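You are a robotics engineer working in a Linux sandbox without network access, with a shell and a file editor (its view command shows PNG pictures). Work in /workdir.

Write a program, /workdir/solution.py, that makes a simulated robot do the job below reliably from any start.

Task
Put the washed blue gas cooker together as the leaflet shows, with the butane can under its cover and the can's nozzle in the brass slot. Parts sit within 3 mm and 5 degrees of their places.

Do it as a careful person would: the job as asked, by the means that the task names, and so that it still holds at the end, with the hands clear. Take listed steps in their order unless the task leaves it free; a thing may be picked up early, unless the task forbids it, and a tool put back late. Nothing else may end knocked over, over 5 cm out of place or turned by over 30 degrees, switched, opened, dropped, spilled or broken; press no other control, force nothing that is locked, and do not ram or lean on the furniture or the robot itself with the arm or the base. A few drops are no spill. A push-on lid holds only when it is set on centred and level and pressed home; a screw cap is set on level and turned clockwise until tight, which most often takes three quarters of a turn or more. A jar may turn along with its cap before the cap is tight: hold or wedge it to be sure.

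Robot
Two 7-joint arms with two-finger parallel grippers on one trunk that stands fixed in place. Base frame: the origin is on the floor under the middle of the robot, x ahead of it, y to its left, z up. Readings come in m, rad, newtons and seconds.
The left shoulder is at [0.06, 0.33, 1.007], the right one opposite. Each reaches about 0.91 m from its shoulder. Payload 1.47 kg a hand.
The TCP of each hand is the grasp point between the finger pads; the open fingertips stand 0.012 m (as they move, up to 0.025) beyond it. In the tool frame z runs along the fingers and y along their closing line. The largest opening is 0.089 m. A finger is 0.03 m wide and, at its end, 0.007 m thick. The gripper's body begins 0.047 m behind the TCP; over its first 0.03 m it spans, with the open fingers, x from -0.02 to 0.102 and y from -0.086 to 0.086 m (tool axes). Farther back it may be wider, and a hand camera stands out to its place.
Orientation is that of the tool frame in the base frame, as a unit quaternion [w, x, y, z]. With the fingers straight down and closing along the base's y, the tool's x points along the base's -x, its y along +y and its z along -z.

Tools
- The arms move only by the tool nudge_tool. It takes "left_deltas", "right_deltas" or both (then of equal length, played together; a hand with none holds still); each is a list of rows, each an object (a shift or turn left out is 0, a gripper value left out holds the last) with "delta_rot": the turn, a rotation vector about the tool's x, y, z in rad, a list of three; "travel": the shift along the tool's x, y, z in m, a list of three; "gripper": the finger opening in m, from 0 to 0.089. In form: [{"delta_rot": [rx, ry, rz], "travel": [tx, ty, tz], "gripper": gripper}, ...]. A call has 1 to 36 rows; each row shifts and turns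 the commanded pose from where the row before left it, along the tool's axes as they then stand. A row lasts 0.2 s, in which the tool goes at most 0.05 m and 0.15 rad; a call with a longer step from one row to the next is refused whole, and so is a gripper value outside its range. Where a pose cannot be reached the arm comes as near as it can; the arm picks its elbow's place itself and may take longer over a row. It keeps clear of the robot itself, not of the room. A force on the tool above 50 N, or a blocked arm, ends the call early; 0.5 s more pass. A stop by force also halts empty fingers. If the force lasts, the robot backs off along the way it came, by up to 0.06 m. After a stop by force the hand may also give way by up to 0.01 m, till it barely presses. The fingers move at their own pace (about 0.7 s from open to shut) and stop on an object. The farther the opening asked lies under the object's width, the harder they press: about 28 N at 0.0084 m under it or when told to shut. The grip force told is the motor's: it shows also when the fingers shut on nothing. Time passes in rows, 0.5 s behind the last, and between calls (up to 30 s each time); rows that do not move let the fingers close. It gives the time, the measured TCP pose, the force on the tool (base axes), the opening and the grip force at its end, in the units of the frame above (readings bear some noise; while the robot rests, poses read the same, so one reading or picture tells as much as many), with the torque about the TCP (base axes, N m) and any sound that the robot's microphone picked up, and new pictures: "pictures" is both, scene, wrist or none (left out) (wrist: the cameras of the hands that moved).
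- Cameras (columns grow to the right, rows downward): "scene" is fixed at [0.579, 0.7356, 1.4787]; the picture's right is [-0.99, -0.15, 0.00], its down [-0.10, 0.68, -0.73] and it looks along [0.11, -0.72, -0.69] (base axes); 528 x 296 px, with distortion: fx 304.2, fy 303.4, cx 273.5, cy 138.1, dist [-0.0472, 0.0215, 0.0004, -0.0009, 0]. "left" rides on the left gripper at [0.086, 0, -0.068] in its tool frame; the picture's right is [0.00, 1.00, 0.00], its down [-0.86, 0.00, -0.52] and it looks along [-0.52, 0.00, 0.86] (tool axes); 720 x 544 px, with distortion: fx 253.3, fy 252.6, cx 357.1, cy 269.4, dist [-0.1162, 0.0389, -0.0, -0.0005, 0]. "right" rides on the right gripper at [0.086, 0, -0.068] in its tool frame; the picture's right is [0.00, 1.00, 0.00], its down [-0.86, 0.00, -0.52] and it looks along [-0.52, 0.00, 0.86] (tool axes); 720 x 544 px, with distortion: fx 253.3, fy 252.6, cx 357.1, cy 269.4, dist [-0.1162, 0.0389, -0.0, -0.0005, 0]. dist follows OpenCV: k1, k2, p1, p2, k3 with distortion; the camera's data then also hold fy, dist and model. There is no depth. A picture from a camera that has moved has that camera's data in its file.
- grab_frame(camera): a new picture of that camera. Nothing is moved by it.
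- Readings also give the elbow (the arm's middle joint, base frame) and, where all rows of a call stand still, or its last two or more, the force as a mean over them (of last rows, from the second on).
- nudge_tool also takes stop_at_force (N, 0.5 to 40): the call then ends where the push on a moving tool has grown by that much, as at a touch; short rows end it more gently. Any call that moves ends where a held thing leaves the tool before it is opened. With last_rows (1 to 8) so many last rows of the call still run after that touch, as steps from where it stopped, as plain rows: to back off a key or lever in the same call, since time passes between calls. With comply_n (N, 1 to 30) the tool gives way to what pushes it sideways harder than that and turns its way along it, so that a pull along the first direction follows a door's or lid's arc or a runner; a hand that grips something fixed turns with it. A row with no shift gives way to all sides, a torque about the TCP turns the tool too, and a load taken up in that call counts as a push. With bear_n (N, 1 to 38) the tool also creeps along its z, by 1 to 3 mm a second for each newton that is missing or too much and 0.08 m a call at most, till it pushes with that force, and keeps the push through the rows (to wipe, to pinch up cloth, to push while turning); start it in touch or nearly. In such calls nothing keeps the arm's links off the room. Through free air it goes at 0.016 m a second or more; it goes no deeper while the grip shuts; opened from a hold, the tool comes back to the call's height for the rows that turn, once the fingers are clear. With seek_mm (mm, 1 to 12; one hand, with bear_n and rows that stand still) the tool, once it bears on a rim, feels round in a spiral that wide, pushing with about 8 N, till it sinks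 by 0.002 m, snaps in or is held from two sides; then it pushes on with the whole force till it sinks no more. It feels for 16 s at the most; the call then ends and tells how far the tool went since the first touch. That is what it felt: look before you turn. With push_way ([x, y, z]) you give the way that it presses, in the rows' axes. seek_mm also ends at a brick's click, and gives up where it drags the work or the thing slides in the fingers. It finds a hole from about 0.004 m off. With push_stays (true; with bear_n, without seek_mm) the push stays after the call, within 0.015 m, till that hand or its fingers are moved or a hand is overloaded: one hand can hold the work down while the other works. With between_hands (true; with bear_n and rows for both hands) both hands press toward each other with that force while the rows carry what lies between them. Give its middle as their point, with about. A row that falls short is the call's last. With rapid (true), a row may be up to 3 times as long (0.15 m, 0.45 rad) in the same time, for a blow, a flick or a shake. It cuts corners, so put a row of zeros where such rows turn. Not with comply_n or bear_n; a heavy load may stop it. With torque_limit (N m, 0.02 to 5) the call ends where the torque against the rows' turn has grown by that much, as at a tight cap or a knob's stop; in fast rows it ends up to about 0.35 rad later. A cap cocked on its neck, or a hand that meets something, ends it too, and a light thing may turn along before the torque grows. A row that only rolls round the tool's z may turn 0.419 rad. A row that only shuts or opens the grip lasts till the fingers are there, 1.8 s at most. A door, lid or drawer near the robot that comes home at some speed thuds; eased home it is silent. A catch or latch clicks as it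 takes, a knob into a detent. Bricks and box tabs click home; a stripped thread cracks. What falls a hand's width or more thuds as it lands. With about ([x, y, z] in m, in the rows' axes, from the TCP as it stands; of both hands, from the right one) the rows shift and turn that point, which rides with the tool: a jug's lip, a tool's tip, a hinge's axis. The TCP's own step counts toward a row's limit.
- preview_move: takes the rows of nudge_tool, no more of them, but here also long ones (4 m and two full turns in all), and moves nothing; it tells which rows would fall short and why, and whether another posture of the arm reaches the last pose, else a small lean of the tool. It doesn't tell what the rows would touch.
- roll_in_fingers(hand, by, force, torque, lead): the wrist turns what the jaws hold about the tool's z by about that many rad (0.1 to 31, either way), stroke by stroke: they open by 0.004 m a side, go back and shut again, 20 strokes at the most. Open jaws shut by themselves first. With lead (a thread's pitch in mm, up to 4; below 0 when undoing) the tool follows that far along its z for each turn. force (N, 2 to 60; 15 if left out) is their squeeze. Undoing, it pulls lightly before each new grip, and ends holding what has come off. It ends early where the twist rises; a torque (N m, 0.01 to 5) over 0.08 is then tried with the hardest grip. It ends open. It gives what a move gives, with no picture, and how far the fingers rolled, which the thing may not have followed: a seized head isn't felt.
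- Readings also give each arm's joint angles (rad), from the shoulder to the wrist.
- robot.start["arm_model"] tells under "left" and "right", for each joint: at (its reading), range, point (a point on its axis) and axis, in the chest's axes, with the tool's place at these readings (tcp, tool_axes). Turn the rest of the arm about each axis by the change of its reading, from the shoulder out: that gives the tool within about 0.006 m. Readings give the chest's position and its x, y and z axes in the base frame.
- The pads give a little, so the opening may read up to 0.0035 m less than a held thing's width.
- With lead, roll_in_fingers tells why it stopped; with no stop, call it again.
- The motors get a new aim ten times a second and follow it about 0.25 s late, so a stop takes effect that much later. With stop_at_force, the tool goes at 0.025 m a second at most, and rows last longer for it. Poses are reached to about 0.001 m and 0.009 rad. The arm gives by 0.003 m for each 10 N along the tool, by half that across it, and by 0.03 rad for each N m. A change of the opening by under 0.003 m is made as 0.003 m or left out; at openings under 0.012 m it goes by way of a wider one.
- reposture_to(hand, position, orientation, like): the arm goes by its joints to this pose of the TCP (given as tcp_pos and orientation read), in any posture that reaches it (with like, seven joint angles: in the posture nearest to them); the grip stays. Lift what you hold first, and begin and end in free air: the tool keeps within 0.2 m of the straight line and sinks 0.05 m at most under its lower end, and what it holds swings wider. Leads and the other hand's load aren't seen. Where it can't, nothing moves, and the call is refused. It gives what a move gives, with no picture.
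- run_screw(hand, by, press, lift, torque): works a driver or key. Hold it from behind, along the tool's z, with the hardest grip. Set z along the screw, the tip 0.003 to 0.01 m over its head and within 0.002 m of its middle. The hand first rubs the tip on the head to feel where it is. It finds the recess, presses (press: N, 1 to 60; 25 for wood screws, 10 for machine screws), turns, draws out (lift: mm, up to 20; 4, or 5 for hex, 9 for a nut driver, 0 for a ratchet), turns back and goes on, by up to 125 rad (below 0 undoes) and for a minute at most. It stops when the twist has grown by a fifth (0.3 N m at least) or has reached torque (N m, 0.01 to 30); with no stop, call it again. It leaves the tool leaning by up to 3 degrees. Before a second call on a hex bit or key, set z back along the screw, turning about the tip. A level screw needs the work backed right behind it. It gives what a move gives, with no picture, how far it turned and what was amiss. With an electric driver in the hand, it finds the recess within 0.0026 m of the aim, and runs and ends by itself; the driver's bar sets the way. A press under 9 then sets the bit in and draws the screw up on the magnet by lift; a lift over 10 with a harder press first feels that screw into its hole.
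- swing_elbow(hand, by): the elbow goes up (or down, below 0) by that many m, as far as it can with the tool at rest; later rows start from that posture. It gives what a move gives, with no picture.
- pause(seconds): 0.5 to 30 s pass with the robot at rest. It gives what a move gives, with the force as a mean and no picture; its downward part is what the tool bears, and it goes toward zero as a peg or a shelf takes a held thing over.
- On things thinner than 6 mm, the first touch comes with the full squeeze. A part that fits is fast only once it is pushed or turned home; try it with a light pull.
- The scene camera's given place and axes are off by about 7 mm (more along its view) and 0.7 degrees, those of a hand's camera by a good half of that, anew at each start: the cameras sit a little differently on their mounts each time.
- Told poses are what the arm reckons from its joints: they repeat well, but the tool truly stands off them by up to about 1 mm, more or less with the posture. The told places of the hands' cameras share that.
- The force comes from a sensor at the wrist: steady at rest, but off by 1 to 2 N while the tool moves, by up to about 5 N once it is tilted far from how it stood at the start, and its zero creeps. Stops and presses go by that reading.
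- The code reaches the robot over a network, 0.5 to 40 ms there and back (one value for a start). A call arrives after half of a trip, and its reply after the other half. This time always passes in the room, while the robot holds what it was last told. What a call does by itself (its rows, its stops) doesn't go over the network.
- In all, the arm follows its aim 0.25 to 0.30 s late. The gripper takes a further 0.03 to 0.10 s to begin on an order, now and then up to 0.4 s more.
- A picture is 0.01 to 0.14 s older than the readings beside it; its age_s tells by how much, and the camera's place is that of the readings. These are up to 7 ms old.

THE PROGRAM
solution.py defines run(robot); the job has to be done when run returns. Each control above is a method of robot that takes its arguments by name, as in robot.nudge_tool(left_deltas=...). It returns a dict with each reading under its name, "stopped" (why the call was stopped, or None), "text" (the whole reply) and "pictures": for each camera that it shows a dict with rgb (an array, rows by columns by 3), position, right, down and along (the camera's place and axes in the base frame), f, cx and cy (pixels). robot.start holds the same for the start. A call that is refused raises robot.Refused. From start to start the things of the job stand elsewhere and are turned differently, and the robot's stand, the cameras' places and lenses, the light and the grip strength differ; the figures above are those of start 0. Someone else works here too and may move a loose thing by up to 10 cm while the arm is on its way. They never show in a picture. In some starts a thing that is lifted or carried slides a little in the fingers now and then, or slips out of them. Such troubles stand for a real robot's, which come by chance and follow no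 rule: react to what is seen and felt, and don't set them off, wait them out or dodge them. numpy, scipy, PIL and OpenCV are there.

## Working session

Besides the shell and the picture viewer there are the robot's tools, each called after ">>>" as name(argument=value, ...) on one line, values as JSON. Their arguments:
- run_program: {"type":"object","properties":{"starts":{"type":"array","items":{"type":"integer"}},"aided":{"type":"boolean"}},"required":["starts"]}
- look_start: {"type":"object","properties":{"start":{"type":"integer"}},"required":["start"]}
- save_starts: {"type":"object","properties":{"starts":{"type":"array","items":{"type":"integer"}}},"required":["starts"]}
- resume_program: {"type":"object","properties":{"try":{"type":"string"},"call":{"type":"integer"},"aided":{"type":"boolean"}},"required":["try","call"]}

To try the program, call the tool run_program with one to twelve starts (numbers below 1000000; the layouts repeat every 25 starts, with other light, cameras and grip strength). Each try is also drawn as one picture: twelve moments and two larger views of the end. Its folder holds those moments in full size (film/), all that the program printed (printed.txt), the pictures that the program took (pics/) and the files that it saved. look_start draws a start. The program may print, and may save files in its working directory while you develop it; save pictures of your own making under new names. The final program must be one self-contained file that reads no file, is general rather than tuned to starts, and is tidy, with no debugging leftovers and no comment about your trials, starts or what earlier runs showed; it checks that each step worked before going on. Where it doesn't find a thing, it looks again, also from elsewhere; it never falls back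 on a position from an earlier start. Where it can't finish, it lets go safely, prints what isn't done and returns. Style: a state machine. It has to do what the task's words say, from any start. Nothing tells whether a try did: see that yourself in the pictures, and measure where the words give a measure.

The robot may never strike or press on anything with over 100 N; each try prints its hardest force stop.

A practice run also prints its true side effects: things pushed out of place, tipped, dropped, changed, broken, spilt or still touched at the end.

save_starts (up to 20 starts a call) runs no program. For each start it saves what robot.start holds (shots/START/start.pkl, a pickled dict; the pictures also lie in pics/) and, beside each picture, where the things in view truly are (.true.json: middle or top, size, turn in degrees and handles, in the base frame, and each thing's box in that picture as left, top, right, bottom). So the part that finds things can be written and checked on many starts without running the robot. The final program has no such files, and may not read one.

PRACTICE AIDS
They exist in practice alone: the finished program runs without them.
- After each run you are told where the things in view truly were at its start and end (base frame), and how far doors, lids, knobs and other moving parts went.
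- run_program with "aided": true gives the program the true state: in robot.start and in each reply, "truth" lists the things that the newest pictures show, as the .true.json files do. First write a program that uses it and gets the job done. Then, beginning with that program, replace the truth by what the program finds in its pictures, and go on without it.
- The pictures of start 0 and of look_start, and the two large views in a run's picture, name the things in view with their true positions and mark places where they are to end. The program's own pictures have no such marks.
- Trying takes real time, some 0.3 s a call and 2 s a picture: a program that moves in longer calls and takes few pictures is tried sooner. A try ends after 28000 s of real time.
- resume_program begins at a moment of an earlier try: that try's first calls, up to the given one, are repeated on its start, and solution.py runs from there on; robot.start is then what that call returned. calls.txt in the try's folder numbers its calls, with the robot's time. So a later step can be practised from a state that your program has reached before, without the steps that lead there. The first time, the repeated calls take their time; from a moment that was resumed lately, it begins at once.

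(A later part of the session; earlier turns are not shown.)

```bash
cd /workdir && ls && wc -l src/*.py dev/*.py && cat src/a_geom.py src/b_kin.py src/c_shapes.py
```

```text
dev
pics
runs
shots
solution.py
src
start0
v
   90 src/a_geom.py
   88 src/b_kin.py
  160 src/c_shapes.py
  166 src/d_models.py
  245 src/e_fit.py
  216 src/f_find.py
  191 src/g_plan.py
   90 src/h_arm.py
   54 dev/ba.py
   22 dev/data.py
   31 dev/e1.py
   29 dev/e2.py
   22 dev/e3.py
   24 dev/env.py
   28 dev/f1.py
   19 dev/f2.py
   16 dev/f3.py
   17 dev/h1.py
   22 dev/lib.py
   14 dev/m1.py
   74 dev/m2.py
   10 dev/m3.py
    9 dev/m4.py
   18 dev/mont.py
   13 dev/p1.py
   62 dev/pm.py
   19 dev/rec.py
   14 dev/s1.py
    4 dev/sub.py
   16 dev/t_kin.py
   33 dev/x2.py
   54 dev/xlib.py
 1870 total
"""Assembles the blue gas cooker as its leaflet shows.

The hand cameras find each part by fitting an edge model of it to their pictures.  A planner picks a hand
and a grasp that suit both the place where the part lies and its seat on the cooker.  A state machine
takes the parts through look, grasp, carry, align, seat, release and check, in the leaflet's order.
All lengths are in metres, angles in radians, and poses are 4 x 4 matrices in the base frame.
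"""
import collections
import functools
import itertools
import math
import traceback

import cv2
import numpy as np
from scipy import ndimage
from scipy.spatial.transform import Rotation

# ---------------------------------------------------------------------------------------------- geometry

X, Y, Z = np.eye(3)
MM = 0.001
DEG = math.pi / 180


def unit(v):
    v = np.asarray(v, float)
    return v / np.maximum(np.linalg.norm(v, axis=-1, keepdims=True), 1e-12)


def rot(vector):
    """The rotation matrix of a rotation vector."""
    return Rotation.from_rotvec(vector).as_matrix()


def rotvec(matrix):
    return Rotation.from_matrix(matrix).as_rotvec()


def pose(position=(0, 0, 0), rotation=None):
    T = np.eye(4)
    T[:3, 3] = position
    if rotation is not None:
        T[:3, :3] = rotation
    return T


def inverse(T):
    return pose(-T[:3, :3].T @ T[:3, 3], T[:3, :3].T)


def apply(T, points):
    return np.asarray(points) @ T[:3, :3].T + T[:3, 3]


def shifted(T, shift):
    """The pose moved by a shift given in the base frame."""
    return pose(T[:3, 3] + shift, T[:3, :3])


def turn_z(angle):
    return pose(rotation=rot(Z * angle))


def swing(a, b):
    """The rotation vector of the least turn that takes direction a to direction b."""
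    axis = np.cross(a, b)
    if np.linalg.norm(axis) < 1e-9:
        axis = np.cross(a, X if abs(a[0]) < 0.9 else Y)
    return unit(axis) * angle_between(a, b)


def angle_between(a, b):
    return math.atan2(np.linalg.norm(np.cross(a, b)), np.dot(a, b))


def wrap(angle, period=2 * math.pi):
    return (angle + period / 2) % period - period / 2


def heading(T):
    return math.atan2(T[1, 0], T[0, 0])


def gap(A, B):
    """The distance and the angle between two poses."""
    return np.linalg.norm(A[:3, 3] - B[:3, 3]), np.linalg.norm(rotvec(A[:3, :3].T @ B[:3, :3]))


FINGERS_DOWN = np.diag([-1.0, 1.0, -1.0])

# -------------------------------------------------------------------------------------------- kinematics


class Chain:
    """One arm's joints, with forward and inverse kinematics for many poses at a time."""

    def __init__(self, start, hand):
        model = start["arm_model"][hand]
        chest = pose(start["chest position"], np.array(start["chest axes"]).T)
        self.zero = np.array(model["at"])
        self.low, self.high = np.array(model["range"]).T
        self.axes = unit(np.array(model["axis"]) @ chest[:3, :3].T)
        self.points = apply(chest, model["point"])
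        self.tool = pose(apply(chest, model["tcp"]), told_pose(start, hand)[:3, :3])
        self.shoulder = self.points[0]
        self.skews = np.array([np.cross(np.eye(3), a) for a in self.axes])

    def forward(self, q):
        """Tool rotations and positions, and each joint's axis and point, for rows of joint angles."""
        R, t = np.tile(np.eye(3), (len(q), 1, 1)), np.zeros((len(q), 3))
        axes, points = [], []
        for j, K in enumerate(self.skews):
            axes.append(R @ self.axes[j])
            points.append(R @ self.points[j] + t)
            d = (q[:, j] - self.zero[j])[:, None, None]
            R = R @ (np.eye(3) + np.sin(d) * K + (1 - np.cos(d)) * (K @ K))
            t = points[-1] - R @ self.points[j]
        return R @ self.tool[:3, :3], R @ self.tool[:3, 3] + t, np.stack(axes, 1), np.stack(points, 1)

    def solve(self, targets, seeds, rounds=40, settle=0.25):
        """Damped least squares from the seeds; the spare joint settles toward an upright elbow."""
        targets = np.asarray(targets)
        q = np.array(np.broadcast_to(seeds, (len(targets), 7)), float)
        low, high = self.low + 0.04, self.high - 0.04
        high[3] = 2.75
        for k in range(rounds + 1):
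            R, p, axes, points = self.forward(q)
            error = np.hstack([targets[:, :3, 3] - p, 0.2 * rotvec(targets[:, :3, :3] @ R.transpose(0, 2, 1))])
            if k == rounds:
                break
            J = np.concatenate([np.cross(axes, p[:, None] - points), 0.2 * axes], 2).transpose(0, 2, 1)
            damping = 1e-5 + 0.05 * (error ** 2).sum(1)[:, None, None]
            Jinv = np.linalg.solve(J @ J.transpose(0, 2, 1) + damping * np.eye(6), J).transpose(0, 2, 1)
            wish = 3 * (np.maximum(low + 0.3 - q, 0) - np.maximum(q - high + 0.3, 0))
            wish[:, 2] -= 0.7 * q[:, 2]
            wish *= settle if k < rounds - 5 else 0
            step = wish + (Jinv @ (error[:, :, None] - J @ wish[:, :, None]))[:, :, 0]
            step /= np.maximum(1, np.abs(step).max(1, keepdims=True) / 0.4)
            q = np.clip(q + step, low, high)
        return q, np.linalg.norm(error, axis=1) < 0.5 * MM

    def strain(self, q):
        """How awkward postures are: near a joint's end, stretched out, or with a low elbow or wrist."""
        points = self.forward(q)[3]
        room = np.minimum(q - self.low, self.high - q)
        return (np.maximum(0.35 - room, 0).sum(1) * 4 + np.maximum(0.85 - q[:, 3], 0) * 4
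                + np.maximum(q[:, 3] - 2.55, 0) * 4 + np.maximum(0.25 - np.abs(q[:, 5]), 0) * 2
                + np.maximum(self.shoulder[2] + 0.05 - points[:, 3, 2], 0) * 10 + 0.1 * np.abs(q[:, 2]))

    def postures(self, targets):
        """The least strained posture for each pose, and its strain (infinite where out of reach)."""
        targets = np.asarray(targets)
        way = targets[:, :3, 3] - self.shoulder
        seeds = np.tile([0.0, 0.3, 0.0, 1.6, 0.0, 1.3, 0.0], (len(targets), 1))
        straight = self.forward(seeds[:1])[1][0] - self.shoulder
        seeds[:, 0] = wrap(np.arctan2(way[:, 1], way[:, 0]) - math.atan2(straight[1], straight[0])) * self.axes[0, 2]
        R, _, axes, _ = self.forward(seeds)
        local = R.transpose(0, 2, 1) @ targets[:, :3, :3]
        roll = np.arctan2(local[:, 1, 0] - local[:, 0, 1], local[:, 0, 0] + local[:, 1, 1])
        seeds[:, 6] = roll * np.sign((axes[:, 6] * R[:, :, 2]).sum(1))
        other = seeds.copy()
        other[:, 6] -= np.sign(seeds[:, 6]) * 2 * math.pi
        near_end = np.abs(seeds[:, 6]) > 2.2
        q, ok = self.solve(targets, np.clip(seeds, self.low, self.high))
        strain = np.where(ok, self.strain(q), np.inf)
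        if near_end.any():
            q2, ok2 = self.solve(targets[near_end], np.clip(other[near_end], self.low, self.high))
            strain2 = np.where(ok2, self.strain(q2), np.inf)
            better = strain2 < strain[near_end]
            index = np.flatnonzero(near_end)[better]
            q[index], strain[index] = q2[better], strain2[better]
        return q, strain


def told_pose(reply, hand):
    w, x, y, z = reply[hand + "_orientation"]
    return pose(reply[hand + "_tcp_pos"], Rotation.from_quat([x, y, z, w]).as_matrix())

# ------------------------------------------------------------------------------------------------ shapes
# A shape gives the distance of points from its surface, and samples along its edges.  A sample is one row:
# a point on the core of a rounded edge, the edge's direction, the normals of its two faces, its radius,
# its colour, and whether it shows also where both faces are seen.  Shapes are written down in millimetres.

ANY, BLUE, BRASS, BLACK, SILVER, GREEN, YELLOW = range(7)
POINT, ALONG, FACE_A, FACE_B, RADIUS, COLOUR, CREASE = slice(0, 3), slice(3, 6), slice(6, 9), slice(9, 12), 12, 13, 14


def samples(points, along, face_a, face_b, radius, colour, crease):
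    rows = np.empty((len(points), 15))
    rows[:, POINT], rows[:, ALONG], rows[:, FACE_A], rows[:, FACE_B] = points, along, face_a, face_b
    rows[:, RADIUS:] = radius, colour, crease
    return rows


def spread(start, end, pitch):
    count = max(1, int(round(np.linalg.norm(np.subtract(end, start)) / pitch)))
    return start + np.subtract(end, start) * ((np.arange(count) + 0.5) / count)[:, None]


class Box:
    """A box with rounded edges.  It shows no edges when its pitch is None."""

    def __init__(self, xs, ys, zs, colour=ANY, radius=0.0, pitch=None, crease=False, frame=None):
        low, high = np.array([xs, ys, zs], float).T * MM
        self.frame = (np.eye(4) if frame is None else frame) @ pose((low + high) / 2)
        self.half, self.radius, self.colour = np.abs(high - low) / 2, radius * MM, colour
        self.corners = apply(self.frame, np.array(list(itertools.product((-1, 1), repeat=3))) * self.half)
        rows = [np.empty((0, 15))]
        core, R = self.half - self.radius, self.frame[:3, :3]
        for k, sa, sb in itertools.product(range(3) if pitch else (), (-1, 1), (-1, 1)):
            a, b = np.eye(3)[(k + 1) % 3] * sa, np.eye(3)[(k + 2) % 3] * sb
            reach = np.eye(3)[k] * max(core[k] - MM, 0)
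            points = apply(self.frame, spread(core * (a + b) - reach, core * (a + b) + reach, pitch * MM))
            rows.append(samples(points, R[:, k], R @ a, R @ b, self.radius, colour, crease))
        self.edges = np.vstack(rows)

    def distance(self, points):
        q = np.abs((points - self.frame[:3, 3]) @ self.frame[:3, :3]) - self.half + self.radius
        outside = np.maximum(q, 0)
        return np.sqrt(np.einsum("ij,ij->i", outside, outside)) + np.minimum(q.max(1), 0) - self.radius


class Lathe:
    """A solid of revolution about z.  Its profile runs anticlockwise through (r, z[, radius[, crease]])."""

    CELL = 0.5 * MM

    def __init__(self, profile, colour, pitch=3.0, centre=(0, 0)):
        table = np.array([(*row, 0, 0)[:4] for row in profile], float) * [MM, MM, MM, 1]
        self.outline, self.colour, self.centre = table[:, :2], colour, np.array([*centre, 0.0]) * MM
        sides = np.roll(self.outline, -1, 0) - self.outline
        normals = unit(sides[:, ::-1] * [1, -1])
        rows = []
        for (r, z, radius, crease), before, after, side in zip(table, np.roll(normals, 1, 0), normals, sides):
            convex = before[0] * after[1] - before[1] * after[0] > 1e-6
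            if r > 0 and (convex or crease):
                core = np.array([r, z]) - radius * (before + after) / (1 + before @ after)
                count = int(np.clip(2 * math.pi * r / (pitch * MM), 12, 120))
                a = (np.arange(count) + 0.5) * 2 * math.pi / count
                out = np.c_[np.cos(a), np.sin(a), 0 * a]
                rows.append(samples(self.centre + out * core[0] + Z * core[1], np.cross(Z, out),
                                    out * before[0] + Z * before[1], out * after[0] + Z * after[1],
                                    radius, colour, crease))
            if after[0] > 0.999 and side[1] > 4 * MM:
                points = self.centre + spread(Z * (z + MM), Z * (z + side[1] - MM), pitch * MM)
                rows += [samples(points, Z * sign, 0, 0, r, colour, 0) for sign in (-1, 1)]
        self.edges = np.vstack(rows)
        r, low, high = self.outline[:, 0].max(), self.outline[:, 1].min(), self.outline[:, 1].max()
        self.corners = self.centre + np.array(list(itertools.product((-r, r), (-r, r), (low, high))))
        self.origin = np.array([0, low - 0.02])
        self.table = None

    def tabulate(self):
        outline = self.outline
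        if outline[:, 0].min() <= 0:
            outline = np.where(outline <= [0, -np.inf], [-1, 0] + outline * [0, 1], outline)
        contour = (outline / MM).astype(np.float32)
        rs, zs = (np.arange(a, b + 0.02, self.CELL) / MM for a, b in zip(self.origin, self.outline.max(0)))
        return np.array([[-cv2.pointPolygonTest(contour, (r, z), True) * MM for z in zs] for r in rs])

    def distance(self, points):
        if self.table is None:
            self.table = self.tabulate()
        p = points - self.centre
        cell = (np.stack([np.hypot(p[:, 0], p[:, 1]), p[:, 2]]) - self.origin[:, None]) / self.CELL
        inside = np.clip(cell, 0, np.array(self.table.shape)[:, None] - 1)
        near = ndimage.map_coordinates(self.table, inside, order=1)
        beyond = np.hypot(*(cell - inside)) * self.CELL
        return np.where(beyond > 0, np.hypot(near, beyond), near)


class Shape:
    """Boxes and lathes joined into one rigid thing.  Its skin is a cloud of points on its edges and round sides."""

    def __init__(self, solids):
        self.solids = solids
        corners = np.vstack([s.corners for s in solids])
        self.low, self.high = corners.min(0), corners.max(0)
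        self.middle, self.reach = (self.low + self.high) / 2, np.linalg.norm(self.high - self.low) / 2
        edges = []
        for solid in solids:
            rows = solid.edges
            surface = rows[:, POINT] + unit(rows[:, FACE_A] + rows[:, FACE_B]) * rows[:, RADIUS, None]
            for other in solids:
                if other is not solid and len(rows):
                    free = other.distance(surface) > 0.3 * MM
                    rows, surface = rows[free], surface[free]
            edges.append(rows)
        self.edges = rows = np.vstack(edges)
        outward = unit(rows[:, FACE_A] + rows[:, FACE_B])
        rims, rods = outward.any(1), rows[~outward.any(1)][::6]
        self.skin = np.vstack([(rows[:, POINT] + outward * rows[:, RADIUS, None])[rims],
                               *(rods[:, POINT] + rot(Z * k * 30 * DEG)[0] * rods[:, RADIUS, None] for k in range(12))])

    def distance(self, points):
        return np.min([solid.distance(points) for solid in self.solids], 0)

    def hides(self, points, eye):
        """Which points the shape hides from the eye; all in the shape's own frame."""
        ray = eye - points
        length = np.linalg.norm(ray, axis=1)
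        ray /= length[:, None]
        hidden = np.zeros(len(points), bool)
        inverse_ray = 1 / np.where(np.abs(ray) < 1e-9, 1e-9, ray)
        for solid in self.solids:
            ends = (np.array([solid.corners.min(0), solid.corners.max(0)])[:, None] - points) * inverse_ray
            t, leave = np.maximum(ends.min(0).max(1), 1.5 * MM), np.minimum(ends.max(0).min(1), length)
            live = np.flatnonzero((t < leave) & ~hidden)
            for _ in range(30):
                if not len(live):
                    break
                d = solid.distance(points[live] + ray[live] * t[live, None])
                hidden[live[d < -0.15 * MM]] = True
                t[live] += np.maximum(d, 0.9 * MM)
                live = live[~hidden[live] & (t[live] < leave[live])]
        return hidden


def visible_edges(rows, eye):
    """The samples that show from the eye: their rows, surface points, outward normals, and which are outlines."""
    along = rows[:, ALONG]
    sight = eye - rows[:, POINT]
    sight -= along * (sight * along).sum(1, keepdims=True)
    span = np.linalg.norm(sight, axis=1)
    sight /= span[:, None]
    radius = rows[:, RADIUS]
    lean = np.minimum(radius / span, 0.99)
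    a, b = ((rows[:, face] * sight).sum(1) - lean for face in (FACE_A, FACE_B))
    middle = rows[:, FACE_A] + rows[:, FACE_B]
    rod = ~middle.any(1)
    out = np.cross(along, sight)
    out *= np.where(rod | ((out * middle).sum(1) >= 0), 1, -1)[:, None]
    outline = rod | (a * b < 0)
    crease = ~outline & (a > 0) & (rows[:, CREASE] > 0)
    normal = np.where(outline[:, None], out * np.sqrt(1 - lean ** 2)[:, None] + sight * lean[:, None], unit(middle))
    keep = outline | crease
    return rows[keep], (rows[:, POINT] + normal * radius[:, None])[keep], out[keep], outline[keep]
```

```bash
cd /workdir && cat src/d_models.py
```

```text
# ---------------------------------------------------------------------------------------------- the hand

WIDE_OPEN = 0.0889
FINGER_TIP, PAD_HALF = 11.3 * MM, 15 * MM
NOMINAL_MOUNT = pose([0.0866, 0, -0.068], np.array([[0, 1, 0], [-0.8557, 0, -0.5175], [-0.5175, 0, 0.8557]]).T)


def finger_reach(opening):
    """How much farther the fingers stand out than when wide open: they swing on links."""
    return math.sqrt(0.055 ** 2 - (0.035465 - (WIDE_OPEN - opening) / 2) ** 2) - 0.042039


@functools.lru_cache(maxsize=64)
def hand_shape(opening):
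    """The hand as its own camera sees it."""
    w, out = opening / 2 / MM, finger_reach(opening) / MM
    solids = [Box((-27, 27), (-54, 54), (-150, -46), radius=6)]
    for s in (-1, 1):
        solids += [Box((-15.1, 15.1), (s * (w + 0.1), s * (w + 7.8)), (out - 27, out + 11.1), BLACK, 1.2, 1.5),
                   Box((-9.7, 9.7), (s * (w + 3), s * (w + 12.9)), (out - 36, out - 1.1), BLACK, 0.8, 3),
                   Box((-17, 17), (s * (w + 1), s * (w + 20)), (out - 50, out - 26)),
                   Box((-10, 10), (s * (w + 10), s * (w + 42)), (out - 70, out - 33)),
                   Box((-17, 17), (s * min(12, w + 2), s * (w + 20)), (-70, out - 40))]
    return Shape(solids)


def balls(xs, ys, zs, radius):
    return np.array([(*p, radius) for p in itertools.product(xs, ys, zs)], float) * MM


@functools.lru_cache(maxsize=64)
def hand_balls(opening):
    """Balls (x, y, z, radius) that fill the hand with its camera and wrist."""
    w, out = opening / 2 / MM, finger_reach(opening) / MM
    knuckle_y, knuckle_z = np.interp(w, (0, 28, 44.5), (46, 69, 78)), np.interp(w, (0, 28, 44.5), (-48, -55, -69))
    rows = [balls((-13, 13), np.linspace(-40, 40, 7), (-59,), 12),
            balls((-14, 14), (-34, 0, 34), (-80, -105, -130), 21), balls((0,), (0,), (-160, -200, -240), 48),
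            balls((-50,), (-12, 12), (-92, -110), 13), balls((55, 72), (0,), (-100,), 12),
            balls((78,), (-9, 9), (-78,), 8), balls((90,), (-9, 9), (-68, -88), 8), balls((98,), (-9, 9), (-77,), 8)]
    for s in (-1, 1):
        rows += [balls(np.linspace(-14, 14, 8), (s * (w + 1), s * (w + 6.5)), out + np.array([10.5, 6, 0, -8, -17, -25]), 1),
                 balls((-6.5, 0, 6.5), (s * (w + 10),), out + np.array([-2, -8, -15, -22]), 2.8),
                 balls((-9, 0, 9), (s * (w + 11),), (out - 33,), 7.5), balls((0,), (s * (w + 25),), (out - 47,), 9),
                 balls((0,), (s * knuckle_y,), (knuckle_z,), 9)]
    return np.vstack(rows)


class Grip:
    """A way to hold a part: the tool's pose in the part's frame, and the finger openings that go with it.

    The pads close along the y axis of base, on a band that stands along its z axis.  The tool leans about the
    closing line, camera up for a positive lean, and the pads' lowest corner is at the height low."""

    def __init__(self, base, width, low, lean, wide, loose, cost=0.0):
        self.width, self.wide, self.loose = width * MM, wide * MM, loose * MM
        self.cost = cost + (lean / 50) ** 2
        R = rot(Y * lean * DEG) @ FINGERS_DOWN
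        side = 1 if lean >= 0 else -1
        corner = np.array([side * PAD_HALF * (1 - abs(lean) / 45), 0, low * MM])
        tip = corner + side * PAD_HALF * R[:, 0]
        self.tool = base @ pose(tip - (FINGER_TIP + finger_reach(self.width)) * R[:, 2], R)


# ------------------------------------------------------------------------------- the cooker and its parts
# The body's frame lies under the middle of its box: x points to the can's bay, -y to the front with the knob.
# A part's frame lies under its middle as it stands upright.

POST_X, DECK, BAY_X, BAY_FLOOR = -42.3, 66.2, 87.8, 26.7


def at(x=0.0, y=0.0, z=0.0, turn=0.0):
    return pose(np.array([x, y, z]) * MM, rot(Z * turn * DEG))


class Thing:
    """Something to find in pictures.  Its colour shows in a blob of some radius round a point of it."""

    def __init__(self, name, shape, colour, blob_at, blob_radius, symmetry):
        self.name, self.shape, self.colour = name, shape, colour
        self.blob_at, self.blob_radius = np.array(blob_at) * MM, blob_radius * MM
        self.round = symmetry is None
        self.period = 2 * math.pi / (symmetry or 24)
        self.turns = np.array([turn_z(k * self.period) for k in range(symmetry or 24)])


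class Part(Thing):
    """A loose part.  It first meets the cooker at entry over its seat, and may be let go from caught downward."""

    def __init__(self, *look, seat, entry, caught, grips):
        super().__init__(*look)
        self.seat, self.entry, self.caught = seat, entry * MM, caught * MM
        self.grips = [grip for grip in grips if self.fits(grip)]

    def fits(self, grip):
        spheres = hand_balls(grip.wide)
        return (self.shape.distance(apply(grip.tool, spheres[:, :3])) - spheres[:, 3]).min() > MM


def body_shape():
    solids = [Box((-129.7, 45.8), (-94.6, 94.6), (5.6, DECK), BLUE, 3.7, 6),
              Box((-125, 129.7), (-94.6, 94.6), (5.6, BAY_FLOOR), BLUE, 3.7, 6),
              Lathe([(7.6, 60), (12, 60), (12, 80.5), (9.5, 83), (7.6, 83, 0, 1)], SILVER, 2.5, (POST_X, 0)),
              Box((BAY_X - 10, BAY_X + 10), (-78.8, -62.4), (18, 53.2), ANY, 0.5, 3),
              Box((BAY_X - 34.2, BAY_X + 34.2), (65.3, 78.5), (18, 67.1), SILVER, 3, 4),
              Box((0, 32), (-114, -94), (18, 52))]
    for s in (-1, 1):
        solids.append(Box((BAY_X + s * 4.6, BAY_X + s * 34), (-78.8, -62.4), (18, 70.7), ANY, 3, 4))
        solids += [Box((x - 5, x + 5), (s * 70, s * 80), (0, 8), BLACK, 0, 12) for x in (-110, 110)]
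        solids += [Box((BAY_X + s * 28, BAY_X + s * 32), (y - 3, y + 3), (18, 50), BLACK, 0, 4) for y in (-30.2, 44.9)]
    return Shape(solids)


def support_shape():
    solids = [Lathe([(61.7, 0), (65, 0), (65, 12.6, 0.5), (61.7, 12.6, 0.5)], BLACK, 4)]
    for k in range(4):
        frame = at(turn=45 + 90 * k)
        solids += [Box((54.5, 62.8), (-2.3, 2.3), (0, 44.5), BLACK, 0.7, 4, frame=frame),
                   Box((33.4, 77.6), (-2.2, 2.2), (42.5, 57), BLACK, 0.7, 4, frame=frame)]
    return Shape(solids)


def disc_grips(width, low):
    return [Grip(at(), width, low, lean, wide, width + 14, cost)
            for lean in (-15, 0, 15, 30, 45, 60) for wide, cost in ((width + 26, 0), (width + 12, 0.5))]


BOARD_THICKNESS = 12 * MM
BOARD = Thing("board", Shape([Box((-160, 160), (-440, 440), (-12, 0), YELLOW, 0.5, 12)]), YELLOW, (0, 0, 0), 150, 2)
BODY = Thing("cooker body", body_shape(), BLUE, (POST_X, 0, 60), 90, 1)
LYING = pose(rotation=np.array([Z, -Y, X]).T)

PAN = Part("drip pan", Shape([Lathe([(12.7, 0), (69.8, 0, 1), (70.8, 16, 0.8), (68, 16, 0.8), (66.9, 3.1, 0, 1),
                                     (12.7, 3.1)], SILVER, 4)]), SILVER, (0, 0, 6), 70, None,
           seat=at(POST_X, 0, DECK), entry=17, caught=10,
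           grips=[Grip(at(y=s * 68.2), 4, 5, lean, 26, 18) for s in (-1, 1) for lean in (0, 15, 30)])
CUP = Part("silver cup", Shape([Lathe([(12.2, 0), (17.7, 0, 0.5), (17.7, 13.4), (26, 13.4, 0.5), (26, 24, 1, 1),
                                       (19.8, 24, 1, 1), (19.8, 16.9), (12.2, 16.9, 0, 1)], SILVER, 2.5)]),
           SILVER, (0, 0, 14), 26, None,
           seat=at(POST_X, 0, DECK + 3), entry=14, caught=8, grips=disc_grips(52, 6))
RING = Part("brass ring", Shape([Lathe([(14.1, 0), (18.7, 0, 0.5), (18.7, 6.4), (27, 6.4, 0.3), (27, 17, 1.2),
                                        (14.1, 17, 1, 1)], BRASS, 2.5)]), BRASS, (0, 0, 12), 27, None,
            seat=at(POST_X, 0, DECK + 3 + 17.6), entry=6.5, caught=3.5, grips=disc_grips(54, 3.5))
CAP = Part("black cap", Shape([Lathe([(0, 0), (12.5, 0), (12.5, 7.2), (28, 7.2), (28, 11.7), (25.7, 14), (0, 14)],
                                     BLACK, 2.5)]), BLACK, (0, 0, 11), 28, None,
           seat=at(POST_X, 0, DECK + 3 + 17.6 + 9.8), entry=7.2, caught=4.2, grips=disc_grips(56, 3.5))
SUPPORT = Part("pan support", support_shape(), BLACK, (0, 0, 10), 70, 4,
               seat=at(POST_X, 0, DECK + 3), entry=13, caught=7,
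               grips=[Grip(at(turn=45) @ at(x=54, turn=turn), 4.5, 36, lean, 30, 22)
                      for turn in (0, 180) for lean in (-15, 0, 15, 30, 45)])
CAN = Part("butane can", Shape([Lathe([(0, 0), (28, 0, 2), (28, 36.4, 0, 1), (28, 99.7, 0, 1), (28, 104), (23.9, 113.8),
                                       (15.1, 119.5), (16.1, 119.5), (16.1, 124.4, 0.5, 1), (2.7, 124.4), (2.7, 137),
                                       (0, 137)], ANY, 3)]), GREEN, (0, 0, 68), 28, None,
           seat=at(BAY_X, 63.7, 57.5, -90) @ LYING, entry=40, caught=8,
           grips=[Grip(at(z=z) @ LYING @ at(turn=turn), 56, -11, lean, 86, 58, abs(z - 62) / 20)
                  for z in (62, 72) for turn in (0, 180) for lean in range(-60, 61, 15)])
COVER = Part("can cover", Shape([Box((-37.8, 37.8), (-81.8, 81.8), (0, 68), BLUE, 0.3, 5, True),
                                 Box((-6.7, 6.7), (-24.8, 24.8), (64, 84), BLACK, 2.9, 3)]), BLUE, (0, 0, 62), 38, 2,
             seat=at(BAY_X, 0, BAY_FLOOR), entry=60, caught=8,
             grips=[Grip(at(turn=turn), width, 70, lean, width + 30, width + 16, cost)
                    for turn, width, cost in ((90, 13.4, 0), (0, 49.6, 0.6)) for lean in (-15, 0, 15, 30, 45)])
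PARTS = (PAN, CUP, RING, CAP, SUPPORT, CAN, COVER)

# The table under the board, and the room behind the board where the leaflet leans; both in the board's frame.
TABLE = Shape([Box((-230, 800), (-900, 900), (-80, -12))])
LEAFLET = Shape([Box((0, 60), (-340, 340), (0, 335), frame=at(180, 0, -12) @ pose(rotation=rot(Y * 35 * DEG)))])
```

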